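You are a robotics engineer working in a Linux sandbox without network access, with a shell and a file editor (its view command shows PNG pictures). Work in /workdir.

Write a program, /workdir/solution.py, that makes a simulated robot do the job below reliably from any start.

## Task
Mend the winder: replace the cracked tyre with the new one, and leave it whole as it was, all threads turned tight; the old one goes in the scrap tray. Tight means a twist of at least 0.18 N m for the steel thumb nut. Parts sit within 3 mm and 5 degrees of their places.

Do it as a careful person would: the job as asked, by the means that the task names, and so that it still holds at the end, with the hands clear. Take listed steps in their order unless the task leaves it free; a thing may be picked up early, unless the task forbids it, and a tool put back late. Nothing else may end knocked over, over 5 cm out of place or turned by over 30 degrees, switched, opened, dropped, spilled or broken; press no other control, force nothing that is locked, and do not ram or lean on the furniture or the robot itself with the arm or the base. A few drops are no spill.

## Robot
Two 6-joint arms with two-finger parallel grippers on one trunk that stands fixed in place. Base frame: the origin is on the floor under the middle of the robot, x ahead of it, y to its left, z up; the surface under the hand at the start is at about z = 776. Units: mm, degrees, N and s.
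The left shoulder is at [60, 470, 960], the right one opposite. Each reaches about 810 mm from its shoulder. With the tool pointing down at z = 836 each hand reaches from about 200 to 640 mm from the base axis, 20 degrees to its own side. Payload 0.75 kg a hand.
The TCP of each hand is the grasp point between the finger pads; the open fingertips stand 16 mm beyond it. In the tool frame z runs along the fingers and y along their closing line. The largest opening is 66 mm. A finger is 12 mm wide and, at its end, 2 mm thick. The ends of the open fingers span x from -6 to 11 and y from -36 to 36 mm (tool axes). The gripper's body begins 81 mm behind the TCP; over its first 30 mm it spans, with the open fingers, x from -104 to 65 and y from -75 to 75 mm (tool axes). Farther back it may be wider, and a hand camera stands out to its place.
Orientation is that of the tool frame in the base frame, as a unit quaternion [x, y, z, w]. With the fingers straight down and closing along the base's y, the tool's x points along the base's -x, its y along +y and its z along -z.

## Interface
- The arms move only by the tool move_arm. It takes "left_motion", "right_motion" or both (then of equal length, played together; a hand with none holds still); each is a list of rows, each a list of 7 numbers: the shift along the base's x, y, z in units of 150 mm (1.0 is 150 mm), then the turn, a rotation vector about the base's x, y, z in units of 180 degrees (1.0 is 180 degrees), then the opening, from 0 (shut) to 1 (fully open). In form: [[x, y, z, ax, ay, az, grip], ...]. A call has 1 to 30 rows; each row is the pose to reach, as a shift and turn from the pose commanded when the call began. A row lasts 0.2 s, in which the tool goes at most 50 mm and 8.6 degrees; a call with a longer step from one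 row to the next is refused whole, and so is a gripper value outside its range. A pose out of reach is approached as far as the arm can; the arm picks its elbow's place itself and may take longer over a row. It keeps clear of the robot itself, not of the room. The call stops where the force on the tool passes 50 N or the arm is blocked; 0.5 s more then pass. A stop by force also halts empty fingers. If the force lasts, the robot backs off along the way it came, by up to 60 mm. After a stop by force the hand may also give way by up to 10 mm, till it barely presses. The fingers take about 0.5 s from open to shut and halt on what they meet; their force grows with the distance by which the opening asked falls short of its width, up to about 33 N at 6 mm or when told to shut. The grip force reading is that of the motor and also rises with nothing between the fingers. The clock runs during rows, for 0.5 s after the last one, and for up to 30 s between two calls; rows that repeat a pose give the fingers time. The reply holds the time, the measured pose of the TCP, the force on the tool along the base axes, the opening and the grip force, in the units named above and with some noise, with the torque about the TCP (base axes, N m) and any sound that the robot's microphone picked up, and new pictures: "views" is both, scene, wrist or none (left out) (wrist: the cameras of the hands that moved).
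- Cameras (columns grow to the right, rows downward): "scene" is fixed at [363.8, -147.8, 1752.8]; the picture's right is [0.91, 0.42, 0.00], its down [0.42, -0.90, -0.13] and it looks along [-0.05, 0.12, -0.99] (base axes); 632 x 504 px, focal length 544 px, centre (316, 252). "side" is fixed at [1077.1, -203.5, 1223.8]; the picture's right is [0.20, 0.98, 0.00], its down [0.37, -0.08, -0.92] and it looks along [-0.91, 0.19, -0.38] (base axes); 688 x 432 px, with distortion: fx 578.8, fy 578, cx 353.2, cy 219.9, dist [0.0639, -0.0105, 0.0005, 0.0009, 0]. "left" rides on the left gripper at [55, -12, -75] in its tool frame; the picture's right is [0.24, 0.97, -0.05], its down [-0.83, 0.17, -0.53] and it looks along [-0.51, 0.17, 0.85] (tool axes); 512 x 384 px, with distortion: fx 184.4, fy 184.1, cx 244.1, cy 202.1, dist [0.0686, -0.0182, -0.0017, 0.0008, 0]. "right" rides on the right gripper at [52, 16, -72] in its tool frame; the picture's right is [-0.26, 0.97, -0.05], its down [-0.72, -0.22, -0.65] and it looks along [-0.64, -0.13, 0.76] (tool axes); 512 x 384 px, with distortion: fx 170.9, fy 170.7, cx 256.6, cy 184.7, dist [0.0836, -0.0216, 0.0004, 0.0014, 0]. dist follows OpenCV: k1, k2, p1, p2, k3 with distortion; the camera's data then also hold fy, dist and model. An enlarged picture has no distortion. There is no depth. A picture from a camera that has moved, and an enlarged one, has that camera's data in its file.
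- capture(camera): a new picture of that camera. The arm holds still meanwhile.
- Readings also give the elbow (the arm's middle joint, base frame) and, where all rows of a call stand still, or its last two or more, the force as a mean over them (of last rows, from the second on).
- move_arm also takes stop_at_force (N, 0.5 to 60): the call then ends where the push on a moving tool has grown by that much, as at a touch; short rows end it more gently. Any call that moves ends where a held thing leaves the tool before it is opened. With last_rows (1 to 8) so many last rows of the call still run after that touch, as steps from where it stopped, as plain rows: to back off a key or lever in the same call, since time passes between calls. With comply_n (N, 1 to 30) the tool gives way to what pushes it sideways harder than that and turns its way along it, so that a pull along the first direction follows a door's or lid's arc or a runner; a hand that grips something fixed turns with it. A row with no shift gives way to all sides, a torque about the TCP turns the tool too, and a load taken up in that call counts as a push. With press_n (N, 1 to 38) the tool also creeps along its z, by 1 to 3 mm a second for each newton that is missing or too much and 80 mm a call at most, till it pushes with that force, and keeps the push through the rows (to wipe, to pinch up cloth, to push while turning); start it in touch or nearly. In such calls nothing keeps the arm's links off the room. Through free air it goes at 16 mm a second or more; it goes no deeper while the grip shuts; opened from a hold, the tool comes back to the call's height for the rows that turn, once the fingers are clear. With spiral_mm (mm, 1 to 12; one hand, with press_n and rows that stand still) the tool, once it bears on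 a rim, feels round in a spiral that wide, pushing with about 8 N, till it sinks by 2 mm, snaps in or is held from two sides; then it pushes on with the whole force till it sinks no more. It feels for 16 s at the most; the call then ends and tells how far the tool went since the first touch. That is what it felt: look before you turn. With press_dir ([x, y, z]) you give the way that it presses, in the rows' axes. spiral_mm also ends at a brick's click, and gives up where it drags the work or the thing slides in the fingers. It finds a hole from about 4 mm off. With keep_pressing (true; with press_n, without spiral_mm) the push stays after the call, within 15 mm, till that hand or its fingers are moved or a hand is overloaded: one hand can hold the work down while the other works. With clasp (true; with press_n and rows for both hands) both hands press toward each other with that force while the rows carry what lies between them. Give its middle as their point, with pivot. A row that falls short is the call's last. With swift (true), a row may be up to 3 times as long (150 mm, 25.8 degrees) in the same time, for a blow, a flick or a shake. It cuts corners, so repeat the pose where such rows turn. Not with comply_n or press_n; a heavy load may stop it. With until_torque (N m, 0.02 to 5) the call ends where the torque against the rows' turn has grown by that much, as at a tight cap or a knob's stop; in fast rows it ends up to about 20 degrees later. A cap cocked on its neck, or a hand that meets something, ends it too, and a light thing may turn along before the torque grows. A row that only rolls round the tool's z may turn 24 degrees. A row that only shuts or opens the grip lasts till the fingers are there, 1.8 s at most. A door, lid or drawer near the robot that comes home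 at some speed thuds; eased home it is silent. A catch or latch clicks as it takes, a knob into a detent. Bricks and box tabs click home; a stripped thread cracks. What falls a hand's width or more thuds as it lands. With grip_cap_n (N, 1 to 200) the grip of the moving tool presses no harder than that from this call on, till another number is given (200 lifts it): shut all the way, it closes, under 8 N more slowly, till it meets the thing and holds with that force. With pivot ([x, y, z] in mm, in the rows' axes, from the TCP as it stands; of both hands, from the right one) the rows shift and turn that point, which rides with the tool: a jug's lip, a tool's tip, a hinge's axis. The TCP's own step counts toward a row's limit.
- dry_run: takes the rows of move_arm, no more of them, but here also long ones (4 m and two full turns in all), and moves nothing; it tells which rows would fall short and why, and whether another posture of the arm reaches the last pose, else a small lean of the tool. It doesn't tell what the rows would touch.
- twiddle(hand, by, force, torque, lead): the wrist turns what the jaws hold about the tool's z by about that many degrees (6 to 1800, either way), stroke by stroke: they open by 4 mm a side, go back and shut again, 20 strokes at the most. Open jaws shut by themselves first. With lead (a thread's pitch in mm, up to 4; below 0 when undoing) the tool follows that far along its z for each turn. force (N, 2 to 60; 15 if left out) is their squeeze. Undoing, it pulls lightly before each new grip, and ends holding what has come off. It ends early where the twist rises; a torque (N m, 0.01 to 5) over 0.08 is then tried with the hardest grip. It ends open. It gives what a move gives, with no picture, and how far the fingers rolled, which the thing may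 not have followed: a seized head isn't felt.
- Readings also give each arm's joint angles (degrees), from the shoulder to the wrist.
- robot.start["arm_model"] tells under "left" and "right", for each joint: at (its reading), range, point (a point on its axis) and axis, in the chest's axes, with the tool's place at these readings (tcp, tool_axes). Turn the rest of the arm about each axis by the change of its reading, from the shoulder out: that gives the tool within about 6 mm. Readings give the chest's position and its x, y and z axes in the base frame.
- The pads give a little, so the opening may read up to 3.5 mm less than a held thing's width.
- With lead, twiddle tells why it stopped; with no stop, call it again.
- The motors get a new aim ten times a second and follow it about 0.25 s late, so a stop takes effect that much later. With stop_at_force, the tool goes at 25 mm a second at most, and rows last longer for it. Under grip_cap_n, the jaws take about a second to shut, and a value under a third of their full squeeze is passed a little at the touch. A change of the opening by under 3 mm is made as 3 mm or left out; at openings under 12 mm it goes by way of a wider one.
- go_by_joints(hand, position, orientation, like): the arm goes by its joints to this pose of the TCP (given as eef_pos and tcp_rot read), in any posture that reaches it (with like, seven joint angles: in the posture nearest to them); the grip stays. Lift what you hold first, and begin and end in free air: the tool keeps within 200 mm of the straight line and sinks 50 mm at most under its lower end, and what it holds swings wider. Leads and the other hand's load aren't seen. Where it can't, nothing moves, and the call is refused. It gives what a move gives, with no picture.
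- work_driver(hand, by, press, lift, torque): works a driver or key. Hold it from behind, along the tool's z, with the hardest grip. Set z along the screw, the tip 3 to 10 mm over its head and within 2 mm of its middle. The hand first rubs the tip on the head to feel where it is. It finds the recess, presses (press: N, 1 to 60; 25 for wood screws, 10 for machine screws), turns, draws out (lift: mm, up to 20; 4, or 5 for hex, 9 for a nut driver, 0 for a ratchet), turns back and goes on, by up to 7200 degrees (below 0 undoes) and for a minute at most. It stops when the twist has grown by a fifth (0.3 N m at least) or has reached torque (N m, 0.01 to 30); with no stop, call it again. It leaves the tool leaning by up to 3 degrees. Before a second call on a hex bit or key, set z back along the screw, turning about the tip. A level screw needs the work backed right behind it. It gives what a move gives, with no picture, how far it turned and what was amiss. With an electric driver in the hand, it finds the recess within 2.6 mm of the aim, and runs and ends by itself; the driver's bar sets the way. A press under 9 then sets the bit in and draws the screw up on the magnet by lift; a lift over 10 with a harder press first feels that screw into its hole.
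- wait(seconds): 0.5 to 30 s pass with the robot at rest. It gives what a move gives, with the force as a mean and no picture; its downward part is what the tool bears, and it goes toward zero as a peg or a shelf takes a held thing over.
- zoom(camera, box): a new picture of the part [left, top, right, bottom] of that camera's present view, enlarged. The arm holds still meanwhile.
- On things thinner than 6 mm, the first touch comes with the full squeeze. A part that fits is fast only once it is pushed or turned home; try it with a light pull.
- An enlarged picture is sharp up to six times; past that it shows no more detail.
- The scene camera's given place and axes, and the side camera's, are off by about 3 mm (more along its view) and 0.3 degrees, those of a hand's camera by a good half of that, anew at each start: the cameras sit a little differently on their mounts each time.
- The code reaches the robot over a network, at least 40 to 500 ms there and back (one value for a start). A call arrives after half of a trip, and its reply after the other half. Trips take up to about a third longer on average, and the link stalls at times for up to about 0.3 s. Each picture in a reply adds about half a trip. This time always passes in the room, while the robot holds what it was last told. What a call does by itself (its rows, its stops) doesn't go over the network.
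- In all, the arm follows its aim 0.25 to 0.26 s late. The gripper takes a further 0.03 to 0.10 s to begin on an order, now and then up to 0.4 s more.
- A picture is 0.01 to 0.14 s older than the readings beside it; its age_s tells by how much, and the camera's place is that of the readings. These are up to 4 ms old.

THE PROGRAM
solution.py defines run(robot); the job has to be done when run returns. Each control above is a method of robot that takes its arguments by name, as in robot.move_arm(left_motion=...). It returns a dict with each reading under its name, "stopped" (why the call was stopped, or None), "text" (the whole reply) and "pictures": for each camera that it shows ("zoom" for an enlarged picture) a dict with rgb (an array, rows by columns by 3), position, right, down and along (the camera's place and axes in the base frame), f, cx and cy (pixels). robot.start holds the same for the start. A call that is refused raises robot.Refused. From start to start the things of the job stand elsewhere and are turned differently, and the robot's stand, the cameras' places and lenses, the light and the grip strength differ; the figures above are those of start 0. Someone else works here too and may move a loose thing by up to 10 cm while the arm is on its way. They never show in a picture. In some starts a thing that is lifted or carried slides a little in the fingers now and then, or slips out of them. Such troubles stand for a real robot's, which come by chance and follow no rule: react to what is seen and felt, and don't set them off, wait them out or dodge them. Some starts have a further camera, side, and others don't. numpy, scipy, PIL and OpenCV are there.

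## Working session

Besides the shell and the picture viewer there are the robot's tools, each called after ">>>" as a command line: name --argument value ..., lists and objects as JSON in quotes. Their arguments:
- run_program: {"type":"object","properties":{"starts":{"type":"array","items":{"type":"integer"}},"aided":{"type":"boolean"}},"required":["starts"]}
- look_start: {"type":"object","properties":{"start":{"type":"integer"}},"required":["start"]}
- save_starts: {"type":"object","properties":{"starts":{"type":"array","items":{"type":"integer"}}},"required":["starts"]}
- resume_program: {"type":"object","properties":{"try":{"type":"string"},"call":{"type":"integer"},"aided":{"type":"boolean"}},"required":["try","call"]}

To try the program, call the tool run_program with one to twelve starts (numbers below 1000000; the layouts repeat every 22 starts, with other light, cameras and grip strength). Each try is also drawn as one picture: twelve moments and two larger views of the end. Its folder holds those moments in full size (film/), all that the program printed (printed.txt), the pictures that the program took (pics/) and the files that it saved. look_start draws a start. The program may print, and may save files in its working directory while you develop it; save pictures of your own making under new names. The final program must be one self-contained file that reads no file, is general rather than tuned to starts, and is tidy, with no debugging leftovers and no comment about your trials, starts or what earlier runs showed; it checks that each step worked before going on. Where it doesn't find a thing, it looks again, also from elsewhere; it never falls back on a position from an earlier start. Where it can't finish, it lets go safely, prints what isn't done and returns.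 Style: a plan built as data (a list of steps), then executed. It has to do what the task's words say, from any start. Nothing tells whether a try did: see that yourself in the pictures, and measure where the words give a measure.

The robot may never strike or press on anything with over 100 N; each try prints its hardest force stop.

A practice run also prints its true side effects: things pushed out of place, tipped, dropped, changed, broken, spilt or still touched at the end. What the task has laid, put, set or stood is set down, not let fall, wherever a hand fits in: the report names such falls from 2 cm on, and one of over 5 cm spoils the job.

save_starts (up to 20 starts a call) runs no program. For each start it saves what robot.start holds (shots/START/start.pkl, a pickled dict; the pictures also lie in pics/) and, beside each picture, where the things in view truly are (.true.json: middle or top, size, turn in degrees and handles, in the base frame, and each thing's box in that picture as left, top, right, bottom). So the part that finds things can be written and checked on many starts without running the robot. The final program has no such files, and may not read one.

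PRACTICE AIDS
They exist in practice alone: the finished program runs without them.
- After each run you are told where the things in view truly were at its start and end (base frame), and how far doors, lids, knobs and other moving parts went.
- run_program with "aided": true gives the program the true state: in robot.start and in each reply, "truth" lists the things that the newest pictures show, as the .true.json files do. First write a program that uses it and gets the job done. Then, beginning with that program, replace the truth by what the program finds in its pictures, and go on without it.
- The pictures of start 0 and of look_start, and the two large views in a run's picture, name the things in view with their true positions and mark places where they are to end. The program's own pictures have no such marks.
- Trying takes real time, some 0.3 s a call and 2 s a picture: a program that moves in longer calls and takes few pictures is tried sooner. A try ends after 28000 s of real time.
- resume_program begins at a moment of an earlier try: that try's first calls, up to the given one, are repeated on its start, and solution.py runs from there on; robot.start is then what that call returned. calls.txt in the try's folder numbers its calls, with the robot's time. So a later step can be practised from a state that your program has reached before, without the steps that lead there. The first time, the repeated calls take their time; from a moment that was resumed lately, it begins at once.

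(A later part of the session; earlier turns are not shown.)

```bash
cd /workdir && cat src/28_chart.py src/30_chain.py src/35_arm.py
```

```text
# ---------------------------------------------------------------- the table seen from above

class Chart:
    """A view redrawn from straight above at one height. Its colours are relative to the table's."""
    CELL = 2.0

    def __init__(self, view, height):
        x, y = np.meshgrid(np.arange(180, 760, self.CELL), np.arange(-560, 560, self.CELL), indexing="ij")
        self.points = np.dstack([x, y, np.full(x.shape, height)])
        self.seen = view.shows(self.points.reshape(-1, 3)).reshape(x.shape)
        colour = log_colour(view.sample(view.project(self.points)))
        middle = self.seen & (np.abs(x - 490) < 140) & (np.abs(y) < 330)
        samples = colour[middle if middle.sum() > 500 else np.ones_like(middle)]
        self.table = np.median(samples[samples[:, 0] > np.median(samples[:, 0]) - 0.15], axis=0)
        self.colour = colour - self.table

    def stencil(self, radius):
        """Cell offsets in mm, as complex numbers, for a kernel of this radius."""
        span = np.arange(-int(radius / self.CELL), int(radius / self.CELL) + 1) * self.CELL
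        return span[:, None] + 1j * span

    def peaks(self, score, count):
        top = (score == ndimage.maximum_filter(score, 11)) & (score > 0) & self.seen
        return list(self.points[top][np.argsort(-score[top])[:count]])

    def winder_guesses(self):
        """The two poses of the winder that suit the best blue oblong of its size."""
        plate = winder_body()[0]
        half, middle = (plate.high - plate.low) / 2, (plate.high + plate.low) / 2
        blue = np.clip(-(self.colour[..., 1] + self.colour[..., 2] + 0.1) / 0.25, 0, 1) * self.seen
        best = (-1.0,)
        for yaw in range(0, 180, 4):
            cells = self.stencil(120) * np.exp(-1j * np.radians(yaw))
            beyond = np.maximum(np.abs(cells.real) - half[0], np.abs(cells.imag) - half[1])
            inner, border = beyond < 0, (beyond > 0) & (beyond < 14)
            score = cv2.filter2D(blue, -1, inner / inner.sum() - border / border.sum())
            best = max(best, (score.max(), yaw, score.argmax()))
        place = self.points.reshape(-1, 3)[best[2]]
        return [pose(place, turn(UP, best[1] + more)) @ pose(-middle) for more in (0, 180)]

    def tray(self):
        """The pose and the two sizes of the red tray, or None."""
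        red = ((self.colour[..., 2] > 0.36) & self.seen).astype(np.uint8)
        outlines = cv2.findContours(cv2.morphologyEx(red, cv2.MORPH_CLOSE, np.ones((5, 5))),
                                    cv2.RETR_EXTERNAL, cv2.CHAIN_APPROX_SIMPLE)[0]
        for outline in sorted(outlines, key=cv2.contourArea, reverse=True)[:3]:
            corners = self.points[outline[:, 0, 1], outline[:, 0, 0]]
            middle, size, yaw = cv2.minAreaRect(corners[:, :2].astype(np.float32))
            if 85 < min(size) and max(size) < 175:
                return pose((*middle, corners[0, 2]), turn(UP, yaw)), np.array(size)
        return None

    def rounds(self, radius, tint, count):
        """The likeliest places of a round thing of this radius and colour."""
        cells = self.stencil(radius + 5)
        rim = np.exp(-0.5 * ((np.abs(cells) - radius) / 1.8) ** 2)
        wanted = rim / rim.sum() * np.exp(2j * np.angle(cells))
        across, slant = cv2.split(edge_directions(self.colour, 0.04) * self.seen[..., None])
        roundness = cv2.filter2D(slant, -1, wanted.imag) - cv2.filter2D(across, -1, wanted.real)
        face = (np.abs(cells) > 0.6 * radius) & (np.abs(cells) < 0.92 * radius)
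        return self.peaks(roundness * likeness(cv2.filter2D(self.colour, -1, face / face.sum()), tint), count)

    def news(self, earlier, radius, count):
        """The likeliest places of a thing of this radius that an earlier chart doesn't show."""
        bounds = [limit(earlier.colour, (3, 3, 1)) for limit in (ndimage.minimum_filter, ndimage.maximum_filter)]
        change = norm((self.colour - np.clip(self.colour, *bounds)) / (0.15, 0.15, 0.1), axis=2)
        score = cv2.GaussianBlur(np.minimum(change, 1) ** 2 * self.seen, (0, 0), 0.55 * radius / self.CELL)
        return self.peaks(score - 0.15, count)

    def clutter(self):
        """The cells whose colour isn't the table's."""
        return self.seen & np.any(np.abs(cv2.blur(self.colour, (3, 3))) > (0.6, 0.13, 0.09), axis=2)

    def room(self, near):
        """Each cell's distance from clutter and from the edges of the table that bears the given point."""
        def distances(free):
            return ndimage.distance_transform_edt(np.pad(free, 1))[1:-1, 1:-1] * self.CELL

        edges = norm(edge_directions(cv2.GaussianBlur(self.colour, (0, 0), 1.2), 0.035), axis=2)
        bare = self.seen & ~self.clutter()
        patches = ndimage.label(distances(bare & (edges < 0.5)) > 10)[0]
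        offset = self.points - near
        behind = (norm(offset, axis=2) < 180) & (offset[..., 0] > 0.3 * np.abs(offset[..., 1]))
        cells = np.argwhere(np.isin(patches, patches[behind & (patches > 0)]) | behind)
        top = cv2.fillConvexPoly(np.zeros(bare.shape, np.uint8), cv2.convexHull(cells[:, ::-1]), 1)
        return distances(bare & (edges < 0.8) & (top > 0))

    def wood(self):
        """The places that have the colour of the spare tyre's board."""
        return self.points[self.seen & (self.colour[..., 1] > 0.16) & (self.colour[..., 0] > -0.55)]


def likeness(colour, tint):
    return np.exp(-0.5 * (((colour - tint) / (0.5, 0.3, 0.2)) ** 2).sum(-1))


# ---------------------------------------------------------------- arms

class Chain:
    """An arm's kinematics, in the frame of its readings. Angles are in degrees."""
    JOINTS = [0, 1, 3, 4, 5, 6]
    WEIGHTS = np.array([1, 1, 1, 5, 5, 5.0])

    def __init__(self, start, side):
        model = start["arm_model"][side]
        chest = pose(start["chest position"], np.array(start["chest axes"], float).T)
        self.at = np.array(model["at"], float)[self.JOINTS]
        self.range = np.array(model["range"], float)[self.JOINTS]
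        self.points = apply(chest, np.array(model["point"])[self.JOINTS])
        self.axes = unit(np.array(model["axis"], float)[self.JOINTS] @ chest[:3, :3].T)
        tool_axes = Rotation.from_matrix(np.array(model["tool_axes"], float).T).as_matrix()
        self.tool = chest @ pose(model["tcp"], tool_axes)
        self.shoulder = self.points[1]
        self.stretch = norm(self.points[2] - self.shoulder) + norm(self.points[4] - self.points[2])
        self.roll_sense = np.sign(self.axes[5] @ self.tool[:3, 2])
        self.hand = norm(self.tool[:3, 3] - self.points[4])

    def forward(self, q):
        """The tool's pose and its Jacobian."""
        T, axes, points = np.eye(4), [], []
        for axis, point, degrees in zip(self.axes, self.points, q - self.at):
            axes.append(T[:3, :3] @ axis)
            points.append(apply(T, point))
            R = turn(axis, degrees)
            T = T @ pose(point - R @ point, R)
        T = T @ self.tool
        return T, np.vstack([np.radians(np.cross(axes, T[:3, 3] - points)).T, np.transpose(axes)])

    def inverse(self, T, q):
        q = np.array(q, float)
        for _ in range(40):
            now, J = self.forward(q)
            error = difference(T, now) * self.WEIGHTS
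            if norm(error) < 0.005:
                break
            J = J * self.WEIGHTS[:, None]
            step = np.linalg.solve(J.T @ J + 1e-3 * np.eye(6), J.T @ error)
            q += step * min(1.0, 15 / np.abs(step).max())
        return q

    def small_step(self, q, change, stiffness, damping):
        """The joints' moves for a small change of pose; a low stiffness lets the tool's turn give way."""
        weights = np.repeat([1.0, stiffness], 3)
        J = self.forward(q)[1] * weights[:, None]
        return np.linalg.solve(J.T @ J + np.diag(np.ones(6) * damping) ** 2, J.T @ (change * weights))

    def spare_reach(self, T):
        return self.stretch - norm(apply(T, (0, 0, -self.hand)) - self.shoulder)

    def wrist_angles(self, T):
        """Roughly how far this pose twists the forearm, bends the wrist and rolls it."""
        way = apply(T, (0, 0, -self.hand)) - self.shoulder
        level = unit((-way[1], way[0], 0))
        forearm = turn(level, np.degrees(np.arccos(min(norm(way) / self.stretch, 1)))) @ way
        hinge = cross(forearm, T[:3, 2])
        return angle(level, hinge), angle(forearm, T[:3, 2]), angle(hinge, T[:3, 1])

    def within_reach(self, T):
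        """The pose, leaning outwards about the fingertips as far as the arm's length demands."""
        tips = pose(apply(T, (0, 0, FINGERTIP)))
        lean = tips @ pose(R=turn(unit(np.cross(tips[:3, 3] - self.shoulder, UP)), 0.25)) @ inv(tips)
        for _ in range(200):
            if self.spare_reach(T) > 5:
                break
            T = lean @ T
        return T


class Arm:
    """One arm. Its public poses are true poses: the readings with their measured error taken out."""
    ROW_UNITS = np.array([150, 150, 150, 180, 180, 180.0])
    STIFFNESS = np.array([1.25, 3.0, 3.5, 0.3, 0.6, 0.2])   # N m for each degree that a command leads
    SHOULDER = 1

    def __init__(self, robot, side):
        self.robot, self.side = robot, side
        self.chain = Chain(robot.start, side)
        self.reply = robot.start
        self.aim = self.read                # the pose last commanded
        self.aim_known = False
        self.opening = WIDE_OPEN
        self.bias = np.zeros(6)             # how far the friction bands lie off the usual ones
        self.error = np.zeros(6)
        self.idle_twists = [0.04]
        self.load, self.hold = None, None   # the part in the fingers, and the tool's pose in its frame
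        self.parked = self.calibrated = False
        self.lens = robot.start["pictures"][side]
        axes = np.array([self.lens[name] for name in ("right", "down", "along")]).T
        self.mount = inv(self.read) @ pose(self.lens["position"], axes)

    # Readings

    def reading(self, name):
        return np.array(self.reply[f"{self.side}_{name}"], float)

    @property
    def read(self):
        return pose(self.reading("eef_pos"), Rotation.from_quat(self.reading("tcp_rot")).as_matrix())

    @property
    def joints(self):
        q = self.reading("joint angles")[Chain.JOINTS]
        return q + self.chain.small_step(q, difference(self.read, self.chain.forward(q)[0]), 1.5, 0.7)

    @property
    def width(self):
        return float(self.reading("grip_width"))

    def twist(self, sense=1):
        """The torque against a clockwise roll, or the other way, beyond the wrist's own friction."""
        return -sense * self.reading("torque") @ self.read[:3, 2] - np.mean(self.idle_twists)

    @property
    def tool(self):
        return displaced(self.read, self.error_at(self.read))

    def bearing(self, point):
        return heading(point[:2] - self.chain.shoulder[:2])

    def radius(self, point):
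        return norm(point[..., :2] - self.chain.shoulder[:2], axis=-1)

    def error_at(self, T):
        """The readings' error swings round with the arm's first joint."""
        return (self.error.reshape(2, 3) @ turn(UP, self.bearing(T[:3, 3])).T).ravel()

    def learn(self, true_pose):
        swung = turn(UP, self.bearing(true_pose[:3, 3]))
        self.error = (difference(true_pose, self.read).reshape(2, 3) @ swung).ravel()

    def over(self, place, hold, roll=0.0):
        """The tool's pose with this hold on an upright part; at roll 0 its camera is on the shoulder's side."""
        point = place[:3, 3]
        return pose(point, turn(UP, self.bearing(point) + roll + 90 - heading(hold[:, 1]))) @ hold

    # Camera

    def look(self, point=None, radius=None):
        """The hand camera's view; given a point and a radius there, enlarged on that."""
        return self.mounted(photograph(self.robot, self.side, self.mounted(self.lens), point, radius))

    def mounted(self, picture):
        place = dict(zip(("right", "down", "along", "position"), (self.tool @ self.mount)[:3].T))
        return View({**picture, **place}, [(finger, self.tool) for finger in finger_shape(self.width)])

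    def calibrate_camera(self):
        """Correct the camera's place on the hand by where it sees the fingertips."""
        shifts = []
        for opening in (62, 36):
            self.set_grip(opening)
            view = self.look(apply(self.tool, (3, 0, 8)), 15 + opening / 2)
            view.screens = []
            tips = fit(view, fingertip_shape(self.width), self.tool, (2, 2, 2.5, 0, 0, 0, 0), search=5, tries=1)
            if tips.support > SURE:
                shifts.append(apply(inv(self.tool), tips.pose[:3, 3]))
        if shifts:
            self.mount = pose(-np.mean(shifts, axis=0)) @ self.mount

    # Commands

    def band(self, q):
        """The least and the greatest lead of the command over the joints that their friction bears."""
        reach = self.radius(apply(self.chain.forward(q)[0], (0, 0, -150)))
        return self.bias + [[-0.15, -0.0054 * reach - 0.05, -0.62, -0.14, -0.07, -0.22],
                            [0.15, -0.0017 * reach + 0.61, -0.18, 0.14, 0.17, 0.22]]

    def lead_for(self, before, after, lead):
        """The command's lead that takes the joints from before to after, through their friction."""
        low, high = self.band(after)
        return np.select([after - before > 0.04, after - before < -0.04], [high, low], lead)

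    def note_bias(self, moved):
        q = self.joints
        off = self.chain.inverse(self.aim, q) - q - self.lead_for(q - moved, q, 0)
        self.bias += (np.abs(moved) > [0.15, 0.5, 0.15, 0.15, 0.15, 0.15]) * np.clip(off / 2, -0.3, 0.3)

    def take_reply(self, reply, aim):
        self.reply, self.aim, self.parked = reply, aim, False
        if reply["stopped"]:
            self.aim, self.aim_known = self.read, False
        if self.load and self.width < self.load.radius:
            part, self.load = self.load, None
            part.pose = part.level = None
            self.set_grip(part.radius)
            raise Setback(f"the {part.name} slipped out of the fingers")

    def send(self, changes, **options):
        """Run rows that are changes of the present aim."""
        rows = [[*map(float, change / self.ROW_UNITS), self.opening / WIDE_OPEN] for change in changes]
        reply = self.robot.move_arm(**{f"{self.side}_motion": rows}, **options)
        self.take_reply(reply, displaced(self.aim, changes[-1]))

    def play(self, aims, **options):
        aims = in_short_steps(self.aim, aims)
        for first in range(0, len(aims), 16):
            self.send([difference(aim, self.aim) for aim in aims[first:first + 16]], **options)
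            if self.reply["stopped"]:
                raise Setback(f"the {self.side} arm was {self.reply['stopped']}")

    def jump(self, command):
        """In free air, command these joint angles outright. The robot's aim is then known exactly."""
        aim = self.chain.forward(command)[0]
        try:
            reply = self.robot.go_by_joints(
                hand=self.side, position=aim[:3, 3].tolist(), like=np.insert(command, 2, 0).tolist(),
                orientation=Rotation.from_matrix(aim[:3, :3]).as_quat().tolist())
        except self.robot.Refused:
            self.play([aim])
        else:
            self.aim_known = True
            self.take_reply(reply, aim)

    def anchor(self):
        if not self.aim_known:
            self.jump(self.joints + self.band(self.joints).mean(0))

        self.opening = float(np.clip(opening, 0, WIDE_OPEN))
        self.play([self.aim] * 2)

    # Moves in free air

    def travel(self, *goals, step=25.0):
        """Go along straight lines through the goals, with the wrist rolling the way that its range allows."""
        self.anchor()
        self.bias = np.zeros(6)
        here, q = self.read, self.joints
        before, lead, aims = q, self.band(q).mean(0), []
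        for goal in goals:
            goal = self.chain.within_reach(displaced(goal, -self.error_at(goal)))
            roll = self.chain.roll_sense * (wrap(self.chain.inverse(goal, q)[5]) - q[5])
            way = difference(goal @ pose(R=turn(UP, -roll)), here)
            count = int(max(norm(way[:3]) / step, (norm(way[3:]) + abs(roll)) / 7.5)) + 1
            for share in np.arange(1, count + 1) / count:
                before, q = q, self.chain.inverse(displaced(here, way * share) @ pose(R=turn(UP, roll * share)), q)
                lead = self.lead_for(before, q, lead)
                aims.append(self.chain.forward(q + lead)[0])
            here = goal
        self.play(aims)

    def nudge(self, change):
        """A small move. The stiff shoulder joint rests if the others can do it."""
        q = self.joints
        move = self.chain.small_step(q, change, 0.5, [0.01, 100, 0.01, 0.01, 0.01, 0.01])
        if norm(self.chain.forward(q)[1] @ move - change) > 0.9 or norm(change[:3]) > 20:
            move = self.chain.inverse(displaced(self.read, change), q) - q
        self.jump(q + move + self.lead_for(q, q + move, self.band(q).mean(0)))
        moved = self.joints - q
        self.note_bias(moved)
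        self.bias += ((np.abs(move) > 0.04) & (np.abs(moved) < 0.3 * np.abs(move))) * np.clip(move / 2, -0.3, 0.3)

    def settle(self, goal, across=0.7, height=1.2):
        """Nudge the fingertips to within these distances of the goal, as far as friction allows."""
        goal, tips = self.chain.within_reach(displaced(goal, -self.error_at(goal))), pose((0, 0, FINGERTIP))
        for slack in np.linspace(1, 2, 10):
            miss = difference(goal @ tips, self.read @ tips) / slack
            if norm(miss[:2]) < across and abs(miss[2]) < height and norm(miss[3:]) < 1.2:
                break
            self.nudge(difference(goal, self.read))

    def roll_to(self, roll):
        """Roll the free wrist, and note what torque that takes."""
        self.anchor()
        way = -roll - self.chain.roll_sense * self.joints[5]
        self.roll(way)
        if abs(way) > 30:
            self.idle_twists.append(-np.sign(way) * self.reading("torque") @ self.read[:3, 2])

    # Moves in touch

    def roll(self, degrees, step=22.0, **options):
        """Turn about the wrist's axis, clockwise from above if positive. Returns how far it went."""
        start, count = self.joints[5], int(abs(degrees) / step) + 1
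        self.send([np.r_[0, 0, 0, self.aim[:3, 2] * degrees * (i + 1) / count] for i in range(count)], **options)
        return self.chain.roll_sense * (self.joints[5] - start)

    def wring(self, degrees):
        """Turn about the middle of the pads, where the grip is firmest."""
        count, middle = int(abs(degrees) / 5) + 1, pose((PAD_MIDDLE, 0, 0))
        self.play([self.aim @ middle @ pose(R=turn(UP, degrees * (i + 1) / count)) @ inv(middle)
                   for i in range(count)])

    def creep(self, goal, force, steer=5.0):
        """Feel straight down or up to the goal, steering over the first stretch.

        Ends early where the way is barred with that force. Returns the height still to go.
        """
        start, tips = self.tool[2, 3], pose((0, 0, FINGERTIP))
        sense = np.sign(goal[2, 3] - start)
        limit = force + (FRICTION_UP if sense > 0 else FRICTION_DOWN)
        for _ in range(int(abs(goal[2, 3] - start) / 2) + 14):
            q, height = self.joints, self.tool[2, 3]
            miss = difference(goal @ tips, self.tool @ tips)
            if sense * miss[2] < 0.5:
                break
            change = np.r_[0.6 * miss[:2] * (abs(height - start) < steer), 2.2 * sense, 0, 0, 0]
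            command = self.chain.inverse(self.aim, q)
            low, high = (q + self.band(q))[:, self.SHOULDER]
            edge = (-np.inf, low + 0.25) if sense > 0 else (high - 0.25, np.inf)
            command[self.SHOULDER] = np.clip(command[self.SHOULDER], *edge)
            self.play([self.chain.forward(command + self.chain.small_step(q, change, 1.0, 0.3))[0]])
            barred = -sense * self.reading("ft_force")[2] - limit
            if barred > 8 or barred > 0 and abs(self.tool[2, 3] - height) < 1.0:
                break
        return sense * (goal[2, 3] - self.tool[2, 3])

    def bear(self, force):
        """Bear down with this force, and push no other way."""
        q = self.joints
        levers = np.degrees(self.chain.forward(q)[1][2]) / 1000
        lead = self.lead_for(q, q - levers * (force > 0), self.band(q).mean(0)) - force * levers / self.STIFFNESS
        way = difference(self.chain.forward(q + lead)[0], self.aim)
        self.play([displaced(self.aim, way * share) for share in (0.5, 0.8, 1.0)])


def in_short_steps(start, aims):
    """The same poses, with more between them where a step is too long for one row."""
    steps = []
    for aim in aims:
        way = difference(aim, start)
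        count = int(max(norm(way[:3]) / 48, norm(way[3:]) / 8.3)) + 1
        steps += [displaced(start, way * (i + 1) / count) for i in range(count)]
        start = aim
    return steps


def photograph(robot, camera, view, point, radius):
    """A new picture from a camera; given a point, enlarged on that radius round it."""
    if point is None:
        return robot.capture(camera=camera)["pictures"][camera]
    half = np.clip(radius * view.pixels_per_mm(point), view.size[1] / 12, view.size[1] / 2.4)
    half = half * view.size / view.size[1]
    middle = np.clip(view.project(point), half, view.size - half)
    box = [int(v) for v in (*(middle - half), *(middle + half))]
    return robot.zoom(camera=camera, box=box)["pictures"]["zoom"]
```

```bash
cd /workdir && cat src/40_bench.py
```

```text
# ---------------------------------------------------------------- knowing where things are

class Bench:
    """The winder, the tray and the parts, as the cameras last showed them."""

    def __init__(self, robot):
        self.robot = robot
        self.arms = [Arm(robot, side) for side in ("left", "right")]
        self.main = None                    # the arm that is nearer to the spindle
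        self.fixed = {name: View(picture) for name, picture in robot.start["pictures"].items()
                      if name in ("scene", "side")}
        self.parts = {part.name: part for part in parts_list()}
        self.nut = self.parts["thumb nut"]
        self.body = winder_body() + spindle_shape()
        self.table, self.size, self.eye_height = TABLE_GUESS, 1.0, None
        self.winder = self.tray = self.tray_size = None
        self.bare = None                    # rows of x, y and the room round that place

    def on_spindle(self, level):
        return raised(self.winder, level * self.size)

    def place_of(self, part):
        return part.pose if part.level is None else self.on_spindle(part.level)

    def level_of(self, T):
        return (T[2, 3] - self.table) / self.size

    def off_spindle(self, T):
        return norm((T - self.winder)[:2, 3])

    def stack(self):
        return [part for part in self.parts.values() if part.level is not None]

    def winder_shape(self):
        return self.body + [part.cover(part.level) for part in self.stack()]

    def match(self, view, solids, T, freedom, search, tries=2):
        found = fit(view, solids, sized(T, self.size), (*freedom, 0), search, tries)
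        return found._replace(pose=sized(found.pose, 1 / self.size))

    # Getting about

    def aloft(self, T, height=ALOFT):
        return raised(T, self.table + height - T[2, 3])

    def rise(self, arm):
        if arm.tool[2, 3] < self.table + ALOFT - 8:
            arm.travel(self.aloft(arm.tool), step=8)

    def park(self, *arms):
        for arm in arms or self.arms:
            if not arm.parked:
                self.rise(arm)
                arm.travel(arm.over(pose(arm.chain.shoulder * (1, 1.1, 1) + (240, 0, 40)), pose(R=DOWN)))
                arm.parked = True

    def go_above(self, arm, T, height=ALOFT):
        self.park(*(other for other in self.arms if other is not arm))
        self.rise(arm)
        arm.travel(self.aloft(T, height))

    def look(self, camera, point=None, radius=None):
        return View(photograph(self.robot, camera, self.fixed[camera], point, radius))

    def outlooks(self):
        """Ways of looking over the table: the fixed cameras, then the free hands from several places."""
        self.park()
        for camera in sorted(self.fixed):
            yield partial(self.look, camera)
        for arm in self.arms:
            for x, y in () if arm.load else ((420, 90), (460, 280), (330, 330)):
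                place = pose((x, np.copysign(y, arm.chain.shoulder[1]), 0))
                self.go_above(arm, arm.over(place, pose(R=DOWN)), 190)
                yield arm.look

    # The winder

    def find_winder(self):
        for look in self.outlooks():
            guesses = [raised(guess, -16) for guess in Chart(look(), self.table + 16).winder_guesses()]
            view = look((guesses[0] + guesses[1])[:3, 3] / 2 + 20 * UP, 125)
            found = max((fit(view, self.winder_shape(), sized(guess, self.size), (8, 8, 0, 0.5, 0.5, 6, 4), 10)
                         for guess in guesses), key=lambda f: f.support)
            if found.support > SURE:
                if not any(arm.calibrated for arm in self.arms):
                    self.size, self.eye_height = norm(found.pose[:3, 0]), view.eye[2] - self.table
                self.winder = pose((*found.pose[:2, 3], self.table), turn(UP, heading(found.pose[:, 0])))
                self.main = min(self.arms, key=lambda arm: arm.radius(self.winder[:3, 3]))
                return
        raise Setback("the winder is not to be seen")

    def sight(self, arm, search=0.0):
        """Fit the winder in the hand's view. That gives its place, and the tool's true tilt and height."""
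        view, freedom = arm.look(), (20, 20, 20, 8, 8, 8)
        if arm.load:
            view.screens.append((arm.load.cover(), sized(arm.tool @ inv(arm.hold), self.size)))
        fits = [self.match(view, self.winder_shape(), self.winder, freedom, search or 6, 3 if search else 1)]
        if fits[0].support < SURE + 0.1:
            guesses = [raised(guess, -16) for guess in Chart(view, self.table + 16).winder_guesses()]
            fits += [self.match(view, self.winder_shape(), guess, freedom, 30, 3) for guess in [fits[0].pose] + guesses]
        found = max(fits, key=lambda f: f.support)
        if found.support < SURE or angle(found.pose[:3, 2], UP) > 12:
            self.winder = None
            raise Setback("the winder is not where it was")
        tool, relative = arm.tool, inv(arm.tool) @ found.pose
        tool = pose(tool[:3, 3], swing(found.pose[:3, 2], UP) @ tool[:3, :3])
        arm.learn(raised(tool, self.table - (tool @ relative)[2, 3]))
        self.winder = arm.tool @ relative

    def visit(self, arm, hold, roll):
        """Go over the spindle, wherever it has got to."""
        for _ in range(3):
            expected = self.winder
            self.go_above(arm, arm.over(expected, hold, roll))
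            self.sight(arm, search=15)
            if self.off_spindle(expected) < 15:
                return
        raise Setback("the winder doesn't stay put")

    def calibrate(self, arm):
        """Before an arm's first job: set its camera by the fingertips and its readings by the winder."""
        if arm.calibrated:
            return
        self.go_above(arm, arm.over(self.winder, pose(R=DOWN)), ALOFT + 36)
        arm.calibrate_camera()
        self.sight(arm, search=30)
        if not any(other.calibrated for other in self.arms):
            self.size *= 1 + arm.error[2] / self.eye_height
            self.table -= arm.error[2]
            self.winder[2, 3], arm.error[2] = self.table, 0.0
        if arm is self.main:
            self.find_wrist_axis(arm)
        arm.calibrated = True

    def find_wrist_axis(self, arm):
        """Shift the camera's place until the stud seems to stand still while the wrist rolls."""
        arm.travel(self.aloft(arm.over(self.winder, pose(R=DOWN))), step=8)
        rows, seen = [], []
        for roll in (120, 0, -120):
            arm.roll_to(roll)
            self.sight(arm, search=10)
            rows.append(np.hstack([np.eye(2), -arm.tool[:2, :2]]))
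            seen.append(self.winder[:2, 3])
        x, y = np.linalg.lstsq(np.vstack(rows), np.concatenate(seen), rcond=None)[0][2:]
        ray = (0, 0, self.level_of(arm.tool) - STUD_TOP) - arm.mount[:3, 3]
        arm.mount = pose((x, y, ray[2] * (ray[:2] @ (x, y)) / (ray[:2] @ ray[:2]))) @ arm.mount

    # The tray and free places

    def spot_tray(self, view):
        found = Chart(view, self.table + 16).tray()
        self.tray, self.tray_size = (raised(found[0], -12), found[1]) if found else (None, None)
        return found is not None

    def find_tray(self):
        if not any(self.spot_tray(look()) for look in self.outlooks()):
            raise Setback("the scrap tray is not to be seen")

    def find_bare_places(self):
        """Chart the bare places on the table that the main arm reaches with ease."""
        for look in self.outlooks():
            chart = Chart(look(), self.table)
            room = chart.room(self.winder[:3, 3])
            usable = (room > 32) & (np.abs(self.main.radius(chart.points) - 430) < 150)
            if usable.sum() > 200:
                self.bare = np.c_[chart.points[usable, :2], room[usable]]
                return
        raise Setback("there is no bare place on the table")

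    def free_place(self, arm):
        """The best place for this arm to lay a part on: roomy, near the winder and within reach."""
        if self.bare is None:
            self.find_bare_places()
        points, room = self.bare[:, :2], self.bare[:, 2]
        for part in self.parts.values():
            if part.pose is not None:
                room = np.minimum(room, norm(points - part.pose[:2, 3], axis=1) - part.radius)
        stretch = sum(np.maximum(user.radius(points) - 535, 0) for user in (arm, self.main))
        merit = np.minimum(room, 55) - 0.12 * norm(points - self.winder[:2, 3], axis=1) - 0.3 * stretch
        best = np.argmax(merit - 1000 * (room < 30))
        if room[best] < 30:
            self.bare = None
            raise Setback("there is no free place on the table")
        return pose((*points[best], self.table))

    # The parts

    def resting_point(self, eye, point, part):
        """Where the middle of a part that is seen towards this point would be: over the winder or the table."""
        plate, motor = self.body[:2]
        top = max([37.5] + [other.level + other.height for other in self.stack()])
        floors = [(top, -18, 18)] + [(block.high[2], block.low[:2], block.high[:2]) for block in (motor, plate)]
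        for level, low, high in floors + [(3, -np.inf, np.inf)]:
            z = self.table + (level + part.middle[2]) * self.size
            middle = eye + (point - eye) * (eye[2] - z) / (eye[2] - point[2])
            local = apply(inv(sized(self.winder, self.size)), middle)[:2]
            if np.all((low < local) & (local < high)):
                return middle

    def recognise(self, view, part, guess, search):
        """The part's pose in this view, if it is near the guess. A wide search tries all ways that it may lie."""
        guesses = [guess]
        if search > 10:
            guesses += [part.centred(apply(guess, part.middle), R) for R in part.ways_to_lie()]
        freedom = (10, 10, 10, 12, 12, 0)
        fits = sorted((self.match(view, part.shape, T, freedom, search, 1) for T in guesses), key=lambda f: -f.support)
        fits += [self.match(view, part.shape, f.pose, freedom, 5) for f in fits[:3]]
        found = max(fits, key=lambda f: f.support * (f.count > 40))
        if found.support < SURE or found.count <= 40:
            return None
        if part.reversible and found.pose[2, 2] < 0:
            return part.centred(apply(found.pose, part.middle), found.pose[:3, :3] @ DOWN)
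        return found.pose

    def is_known(self, view, point):
        """Whether another part or the spool stands where this view shows the point."""
        known = [apply(self.place_of(part), part.middle) for part in self.parts.values() if part.pose is not None]
        known.append(apply(sized(self.winder, self.size), (*SPOOL, 45)))
        return any(norm(view.project(point) - view.project(other)) < 14 * view.pixels_per_mm(other) for other in known)

    def seek(self, look, part):
        """Look for a part in all that one camera shows."""
        view, height, radius = look(), self.table + part.height, part.radius * self.size
        chart = Chart(view, height)
        points = chart.rounds(radius, part.tint, 3)
        for earlier in self.fixed.values():
            if norm(earlier.eye - view.eye) < 1:
                points = chart.news(Chart(earlier, height), radius, 8) + points
        for point in points:
            middle = self.resting_point(view.eye, point, part)
            if not self.is_known(view, middle):
                place = self.recognise(look(middle, 55), part, part.centred(middle, np.eye(3)), 15)
                if place is not None and not self.is_known(view, apply(place, part.middle)):
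                    part.pose = place
                    return True
        return False

    def find(self, part):
        part.pose = None
        if not any(self.seek(look, part) for look in self.outlooks()):
            raise Setback(f"the {part.name} is not to be seen")

    def locate(self, arm, part, search):
        """Measure a part's pose with the hand that hovers over it."""
        expected = apply(self.place_of(part), part.middle)
        if part.level is None:
            part.pose = self.recognise(arm.look(expected, part.radius + 15 + search), part, part.pose, search)
        else:
            self.sight(arm, search)
        place = self.place_of(part)
        if place is None or norm((apply(place, part.middle) - expected)[:2]) > search + 8:
            raise Setback(f"the {part.name} is not where it was")

    def gauge(self, arm, part, play):
        """The fit of the topmost part on the spindle, which has this much play there."""
        guess = self.place_of(part)
        stud = can(3, 0, max(STUD_TOP - part.level, 1))
        view = arm.look(apply(guess, part.middle), part.radius + 18)
        return self.match(view, part.shape + [stud], guess, (play, play, 5, 3 * play, 3 * play, 0), 4, 1)

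    def inspect_load(self, arm):
        """Measure how the part sits in the fingers now. Returns its pose."""
        part, guess = arm.load, arm.tool @ inv(arm.hold)
        guess = guess @ pose(R=turn(UP, heading(arm.hold[:, 1]) - 90))
        view = arm.look(apply(guess, part.middle), part.radius + 18)
        found = self.match(view, part.shape, guess, (4, 1, 4, 2, 6, 0), 6)
        if found.support > SURE - 0.1:
            arm.hold = inv(found.pose) @ arm.tool
        return arm.tool @ inv(arm.hold)

    def load_level(self, arm):
        self.sight(arm)
        return self.level_of(self.inspect_load(arm))
```

```bash
cd /workdir && cat src/50_job.py
```

```text
# ---------------------------------------------------------------- choosing grasps

Grasp = namedtuple("Grasp", "arm roll lean")


def lean_of(hold):
    return np.degrees(np.arctan2(-hold[2, 0], -hold[2, 2]))


def tilt_left(hold):
    """How far a part that is held so stays tilted when the hand leans as far as it may to right it."""
    return lean_of(hold) - np.clip(lean_of(hold), LEANS[0] - 2, LEANS[-1] + 2)


def eased(part, hold):
    """The tool's pose over the place where it lays a part down, as near upright as the hold allows."""
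    R = turn(hold[:3, 1], tilt_left(hold))
    return part.centred(part.rise(R) * UP, R) @ hold


class Planner(Bench):
    """Chooses which arm takes a part, and how. Leaning the hand lengthens its reach and rights tilted parts."""

    def opening_for(self, part):
        return 2 * part.radius * self.size + 13

    def obstacles(self, part):
        """Points on the winder, on the tray's rim and on the parts other than this one."""
        points = np.vstack([solid.edges[::2, 0] for solid in self.body] + [(*SPOOL, 65), (-78.6, -27, 40)])
        groups = [apply(sized(self.winder, self.size), points)]
        groups += [apply(sized(self.place_of(other), self.size), other.shape[0].edges[::3, 0])
                   for other in self.parts.values() if other is not part and self.place_of(other) is not None]
        if self.tray is not None:
            rim = circle(80)[:, :2]
            rim = rim / np.abs(rim).max(1, keepdims=True) * (self.tray_size / 2 - 3)
            groups.append(apply(self.tray, np.c_[rim, np.full(len(rim), 20)]))
        return np.vstack(groups)

    def judge(self, part, more_obstacles=()):
        """A function that tells how awkward a pose of the tool is for an arm that handles this part."""
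        hand = hand_shape(2 * part.radius * self.size, self.opening_for(part))
        obstacles = np.vstack([self.obstacles(part), *more_obstacles])

        def awkwardness(arm, T):
            spare = arm.chain.spare_reach(T)
            if spare < -10:
                return HOPELESS - spare
            twist, bend, roll = arm.chain.wrist_angles(T)
            if twist > 70 or not 18 < bend < 118 or roll > 163:
                return HOPELESS
            points = apply(inv(T), obstacles)
            cramp = sum(max(1 - hull.distance(points) / wish, 0) ** 2 for hull, wish in zip(hand, (6, 6, 14, 14)))
            return 40 * cramp + 12 * (max(30 - spare, 0) / 20) ** 2 + 40 * max(7 - spare, 0) + roll / 45

        return awkwardness

    def grasp_pose(self, part, grasp, offset=None):
        """The tool's pose for gripping a part across its rim, where it lies now."""
        place = self.place_of(part)
        middle, axis = apply(place, part.middle), place[:3, 2]
        R = turn(UP, grasp.arm.bearing(middle) + grasp.roll) @ turn(LEFT, -grasp.lean) @ DOWN
        R = swing(R[:, 1], R[:, 1] - axis * (axis @ R[:, 1])) @ R
        if offset is None:
            offset = ON_AXIS if part is self.nut and axis @ R[:, 2] < -0.99 else PAD_MIDDLE
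        depth = min(part.thickness / 2 - 1, (part.rise(place) - 1.2 - 5 * abs(R[2, 0])) / -R[2, 2])
        return pose(middle, R) @ pose((-offset, 0, depth - FINGERTIP))

    def best_roll(self, arm, place, hold, awkwardness):
        """How awkward this hold is at this place at best, and the roll for that."""
        return min((awkwardness(arm, arm.over(place, hold, roll)), roll) for roll in ROLLS)

    def best_grasp(self, part, destination, arms, awkwardness):
        """The grasp that suits both the part's place and its destination, and leaves it most nearly upright."""
        @lru_cache(maxsize=None)
        def delivery(arm, lean):
            hold = pose(part.middle, turn(LEFT, -lean) @ DOWN) @ pose((-PAD_MIDDLE, 0, 2 - FINGERTIP))
            trouble = self.best_roll(arm, destination, eased(part, hold), awkwardness)[0]
            if tilt_left(hold) or part is self.nut and (lean or arm is not self.main):
                trouble = DETOUR
            return min(trouble, DETOUR) + abs(tilt_left(hold)) + abs(lean) / 3

        def effort(grasp):
            T = self.grasp_pose(part, grasp)
            lean = 4 * round(lean_of(inv(self.place_of(part)) @ T) / 4)
            return awkwardness(grasp.arm, T) + 60 * abs(T[2, 1]) + 900 * T[2, 1] ** 2 + delivery(grasp.arm, lean)

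        best = min(itertools.starmap(Grasp, itertools.product(arms, ROLLS, LEANS)), key=effort)
        if effort(best) > HOPELESS / 2:
            if part.level is None:
                part.pose = None
            raise Setback(f"no hand gets at the {part.name}")
        return best


# ---------------------------------------------------------------- handling parts

class Handler(Planner):
    """Picks parts up and puts them down."""

    def grip(self, arm, part):
        arm.set_grip(0)
        if abs(arm.width + 1 - 2 * part.radius * self.size) > 3.5:
            arm.set_grip(self.opening_for(part))
            raise Setback(f"the fingers missed the {part.name}")

    def release(self, arm, part):
        if arm.load:
            part.pose, arm.load = arm.tool @ inv(arm.hold), None
        arm.bear(0)
        arm.set_grip(self.opening_for(part))

    def board_beside(self, arm, part):
        """Points on the spare tyre's board, if the part lies against it rather than on it."""
        if part.level is not None or self.level_of(part.pose) > 5.5 and angle(part.pose[:3, 2], UP) < 6:
            return []
        board = Chart(arm.look(), self.table + 8).wood()
        distance = norm(board[:, :2] - part.pose[:2, 3], axis=1) - part.radius * self.size
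        near = board[(distance > 4) & (distance < 30)]
        return near if len(near) > 200 else []

    def pick_up(self, part, destination):
        """Get a part into the hand that can best take it to the destination. Returns that arm."""
        for arm in self.arms:
            if arm.load is part:
                return arm
        if self.place_of(part) is None:
            self.find(part)
        grasp = self.best_grasp(part, destination, self.arms, self.judge(part))
        arm = grasp.arm
        self.calibrate(arm)
        self.rise(arm)
        arm.opening = self.opening_for(part)
        self.go_above(arm, self.grasp_pose(part, grasp))
        self.locate(arm, part, 22)
        grasp = self.best_grasp(part, destination, [arm], self.judge(part, self.board_beside(arm, part)))
        clear = part.rise(self.place_of(part)) + 10
        arm.travel(self.aloft(self.grasp_pose(part, grasp)))
        arm.travel(raised(self.grasp_pose(part, grasp), clear + 6), step=8)
        self.locate(arm, part, 8)
        arm.settle(raised(self.grasp_pose(part, grasp), clear), 1.0, 3.0)
        self.locate(arm, part, 8)
        arm.travel(raised(self.grasp_pose(part, grasp), 2), step=4)
        arm.settle(self.grasp_pose(part, grasp))
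        self.grip(arm, part)
        if not self.lift(arm, part):
            raise Setback(f"the {part.name} doesn't come off the spindle")
        return arm

    def lift(self, arm, part):
        """Lift the gripped part. If it stays fast on the spindle, let go of it and return False."""
        place = self.place_of(part)
        level = self.level_of(place)
        arm.load, arm.hold = part, inv(place) @ arm.tool
        part.pose = part.level = None
        if self.off_spindle(place) < part.radius:
            for height in (3.5, 4.5):
                before = level
                arm.creep(raised(arm.tool, height), 6)
                level = self.load_level(arm)
                if level < before + height / 2:
                    arm.bear(3)
                    self.release(arm, part)
                    part.pose, part.level = None, self.level_of(place)
                    return False
            arm.creep(raised(arm.tool, max(part.entry + 2 - level, 0)), 12, steer=30)
        self.rise(arm)
        return True

    def bring(self, arm, place):
        """Carry the load over a place. Returns the roll that suits that place."""
        hold = eased(arm.load, arm.hold)
        roll = self.best_roll(arm, place, hold, self.judge(arm.load))[1]
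        self.go_above(arm, arm.over(place, hold, roll))
        return roll

    def set_down(self, arm, place, roll):
        """Lower the load till the surface bears it, let go, and see how it lies."""
        part = arm.load
        arm.travel(arm.over(raised(place, 28), eased(part, arm.hold), roll), step=10)
        self.inspect_load(arm)
        goal = arm.over(place, eased(part, arm.hold), roll)
        arm.travel(raised(goal, 9), step=5)
        if arm.creep(raised(goal, -12), 2) < 1:
            self.bare = self.tray = None
            raise Setback(f"nothing bears the {part.name} there")
        self.release(arm, part)
        arm.travel(raised(arm.tool, 40), step=5)
        self.locate(arm, part, 22 if tilt_left(arm.hold) else 8)

    def put_by(self, arm):
        """Lay the load on a free place of the table."""
        part, place = arm.load, self.free_place(arm)
        roll = self.bring(arm, place)
        view = arm.look()
        view.screens.append((can(part.radius + 5, -8, part.height + 4), arm.tool @ inv(arm.hold)))
        chart = Chart(view, self.table)
        if np.sum(norm(chart.points[chart.clutter()] - place[:3, 3], axis=1) < part.radius + 8) > 40:
            self.bare = None
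            raise Setback("something has been put on the free place")
        self.set_down(arm, place, roll)

    def fetch(self, part, destination):
        """Pick a part up, and lay it by for a better grasp till it can be delivered. Returns arm and roll."""
        for _ in range(5):
            arm = self.pick_up(part, destination)
            trouble, roll = self.best_roll(arm, destination, arm.hold, self.judge(part))
            askew = part is self.nut and (arm is not self.main or abs(lean_of(arm.hold)) > 5)
            if trouble < DETOUR and not tilt_left(arm.hold) and not askew:
                return arm, roll
            self.put_by(arm)
        raise Setback(f"no grasp of the {part.name} will do")

    def lay_aside(self, part):
        self.put_by(self.pick_up(part, self.free_place(self.main)))

    def in_tray(self, part):
        return np.all(np.abs(apply(inv(self.tray), part.pose[:3, 3])) < (*(self.tray_size / 2 - 18), 25))

    def scrap(self, part):
        if self.tray is None:
            self.find_tray()
        arm, expected = self.fetch(part, self.tray)[0], self.tray
        self.bring(arm, expected)
        if not self.spot_tray(arm.look()) or norm((self.tray - expected)[:2, 3]) > 25:
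            self.tray = None
            raise Setback("the scrap tray is not where it was")
        self.set_down(arm, self.tray, self.bring(arm, self.tray))
        if not self.in_tray(part):
            raise Setback(f"the {part.name} is not inside the tray")

    def offer(self, arm, roll):
        """Line the load up with the spindle and lower it over its guide, feeling about if it catches."""
        part = arm.load
        self.visit(arm, arm.hold, roll)
        self.inspect_load(arm)
        for level in sorted({STUD_TOP + 8, part.entry + 8}, reverse=True):
            goal = arm.over(self.on_spindle(level), arm.hold, roll)
            arm.travel(goal, step=5)
            arm.settle(goal, 1.5, 3.0)
            self.sight(arm)
        for aside in np.vstack([np.zeros((2, 3)), circle(5)]):
            for height, across in ((3, 0.8), (2.5, 0.4)):
                self.load_level(arm)
                arm.settle(arm.over(pose(aside) @ self.on_spindle(part.entry + height), arm.hold, roll), across)
            arm.creep(arm.over(pose(aside) @ self.on_spindle(part.seat - 4), arm.hold, roll), 3)
            level = self.load_level(arm)
            if level < part.entry - 1.8 and self.off_spindle(arm.tool @ inv(arm.hold)) < 2.5:
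                return level
            arm.creep(raised(arm.tool, part.entry + 5 - level), 10)
        self.put_by(arm)
        raise Setback(f"the {part.name} doesn't go on")

    def mount(self, part):
        """Put a tyre or the disc on the spindle, and see that it sits there."""
        arm, roll = self.fetch(part, self.on_spindle(part.seat))
        level = self.offer(arm, roll)
        if level > part.seat + 1:
            arm.creep(raised(arm.tool, part.seat - level - 2), 16)
        self.release(arm, part)
        arm.travel(raised(arm.tool, part.height + 6), step=4)
        part.pose, part.level = None, part.seat
        self.sight(arm)
        found = self.gauge(arm, part, 1.0)
        if (found.support < SURE - 0.1 or abs(self.level_of(found.pose) - part.seat) > 2
                or self.off_spindle(found.pose) > 2.2 or angle(found.pose[:3, 2], UP) > 4):
            part.level = None
            raise Setback(f"the {part.name} doesn't sit right")


# ---------------------------------------------------------------- the repair

class Mender(Handler):
    """Works the thumb nut, always bearing down on it so that the light winder stays put.

    A nut that runs freely is spun in long strokes on the wrist's axis. There it is near the edge
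    of the pads, so a tight nut is wrung in short strokes from their middle instead.
    """
    SPIN, WRING = 160, 40                   # half the length of a stroke
    SPIN_PRESS, WRING_PRESS = 4.0, 9.0

    def survey(self):
        self.park()
        self.fixed = {camera: self.look(camera) for camera in self.fixed}
        self.find_winder()
        self.find_tray()
        self.find(self.parts["new tyre"])
        self.find_bare_places()

    def gauge_nut(self, arm):
        found = self.gauge(arm, self.nut, 0.25)
        self.nut.pose, self.nut.level = None, self.level_of(found.pose)
        if found.support < SURE - 0.12:
            self.nut.level = None
            raise Setback("the thumb nut is not on the stud")

    def reach_nut(self):
        """Bring the main arm's open fingers down round the nut, unless they are there. Returns that arm."""
        arm = self.main
        if norm((arm.tool - self.place_of(self.nut))[:3, 3]) > 25:
            self.calibrate(arm)
            arm.opening = self.opening_for(self.nut)
            self.visit(arm, pose(R=DOWN), 0)
            self.gauge_nut(arm)
            goal = self.grasp_pose(self.nut, Grasp(arm, 0, 0))
            arm.settle(raised(goal, 16), 1.5, 3.0)
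            arm.travel(raised(goal, 2), step=4)
        return arm

    def take_nut(self, arm, roll, offset, press):
        """With the open fingers round the nut, roll to the start of a stroke, grip and bear down."""
        if arm.opening < self.opening_for(self.nut):
            self.release(arm, self.nut)
        arm.roll_to(roll)
        self.sight(arm)
        self.gauge_nut(arm)
        arm.settle(self.grasp_pose(self.nut, Grasp(arm, roll, 0), offset), 0.6, 1.3)
        self.grip(arm, self.nut)
        arm.bear(press)

    def loosen(self):
        arm = self.reach_nut()
        for _ in range(8):
            self.take_nut(arm, -self.WRING, PAD_MIDDLE, self.WRING_PRESS)
            twists = []
            for _ in range(4):
                arm.wring(-self.WRING / 2)
                twists.append(arm.twist(-1))
            self.release(arm, self.nut)
            if np.mean(twists[1:]) < TIGHT / 2:
                return
        raise Setback("the thumb nut doesn't come loose")

    def unscrew(self):
        """Turn the nut off the stud, trying it with a light pull once it may be free. It ends in the hand."""
        nut, arm = self.nut, self.main
        if nut.level is None:
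            return
        self.loosen()
        for _ in range(20):
            self.take_nut(arm, -self.SPIN, ON_AXIS, self.SPIN_PRESS)
            nut.level -= PITCH * arm.roll(-2 * self.SPIN) / 360
            if nut.level < nut.seat + 3:
                self.release(arm, nut)
            else:
                arm.bear(0)
                if self.lift(arm, nut):
                    return
        raise Setback("the thumb nut doesn't come off")

    def start_thread(self):
        """Set the nut on the stud and give it its first turn."""
        arm = self.fetch(self.nut, self.on_spindle(self.nut.seat))[0]
        self.offer(arm, self.SPIN)
        arm.bear(self.SPIN_PRESS)
        turned = arm.roll(2 * self.SPIN, step=12, until_torque=0.15)
        if arm.reply["stopped"]:
            arm.roll(-turned)
            raise Setback("the thumb nut binds")
        level = self.load_level(arm)
        if level > self.nut.entry - 1.8 or self.off_spindle(arm.tool @ inv(arm.hold)) > 2:
            raise Setback("the thread didn't take")
        self.release(arm, self.nut)
        self.nut.pose, self.nut.level = None, level

    def screw_on(self):
        """Spin the nut down till it begins to bear on the disc."""
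        nut = self.nut
        if nut.level is None:
            self.start_thread()
        arm = self.reach_nut()
        for _ in range(14):
            self.take_nut(arm, self.SPIN, ON_AXIS, self.SPIN_PRESS)
            near = nut.level < nut.seat + 2
            nut.level -= PITCH * arm.roll(2 * self.SPIN, step=11 if near else 22, until_torque=0.09) / 360
            seated = near and arm.reply["stopped"]
            self.release(arm, nut)
            if seated:
                return
        self.unscrew()
        raise Setback("the thumb nut doesn't run down")

    def tighten(self):
        """Wring the nut in small steps till its twist is well beyond tight; single readings are noisy."""
        if self.nut.level is None:
            self.screw_on()
        arm, twists = self.reach_nut(), [0.0] * 4
        for _ in range(12):
            self.take_nut(arm, self.WRING, PAD_MIDDLE, self.WRING_PRESS)
            floor = arm.tool[2, 3] - 2
            for _ in range(2 * self.WRING // 5):
                arm.wring(5)
                twists.append(arm.twist())
                if np.mean(twists[-4:]) > TIGHT_AIM or arm.tool[2, 3] < floor:
                    break
            self.release(arm, self.nut)
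            if np.mean(twists[-4:]) > TIGHT_AIM:
                print(f"The thumb nut holds {np.mean(twists[-4:]):.2f} N m.")
                return
        raise Setback("the thumb nut doesn't get tight")

    def review(self):
        """See that the nut is down on the stack and that the cracked tyre still lies in the tray."""
        self.visit(self.main, pose(R=DOWN), 0)
        self.gauge_nut(self.main)
        if abs(self.nut.level - self.nut.seat) > 2:
            raise Setback("the thumb nut stands proud")
        cracked = self.parts["cracked tyre"]
        self.find_tray()
        self.find(cracked)
        if not self.in_tray(cracked):
            self.scrap(cracked)

    def withdraw(self):
        """Lay down what the hands hold, open them and take them clear."""
        for arm in self.arms:
            if arm.load:
                self.put_by(arm)
            elif arm.opening == 0:
                self.release(arm, self.nut)
        self.park()


# ---------------------------------------------------------------- the plan

Step = namedtuple("Step", "what action parts")

PLAN = [
    Step("find the winder, the tray and the new tyre", Mender.survey, []),
    Step("unscrew the thumb nut", Mender.unscrew, []),
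    Step("lay the thumb nut aside", Mender.lay_aside, ["thumb nut"]),
    Step("lay the clamp disc aside", Mender.lay_aside, ["clamp disc"]),
    Step("put the cracked tyre in the scrap tray", Mender.scrap, ["cracked tyre"]),
    Step("fit the new tyre", Mender.mount, ["new tyre"]),
    Step("put the clamp disc back", Mender.mount, ["clamp disc"]),
    Step("screw the thumb nut on", Mender.screw_on, []),
    Step("tighten the thumb nut", Mender.tighten, []),
    Step("look the work over", Mender.review, []),
    Step("take the hands clear", Mender.withdraw, []),
]
ATTEMPTS = 8


def carry_out(mender, step):
    """Try a step a few times over. Returns whether it has worked."""
    for attempt in range(ATTEMPTS):
        try:
            if attempt and mender.winder is None:
                mender.find_winder()
            step.action(mender, *(mender.parts[name] for name in step.parts))
            return True
        except (Setback, mender.robot.Refused) as setback:
            print(f"{step.what}: {setback}")
    return False


def run(robot):
    mender = Mender(robot)
    for number, step in enumerate(PLAN):
        if not carry_out(mender, step):
            carry_out(mender, PLAN[-1])
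            print("Not done: " + "; ".join(rest.what for rest in PLAN[number:-1] or [step]))
            return
    print("The winder is mended.")
```

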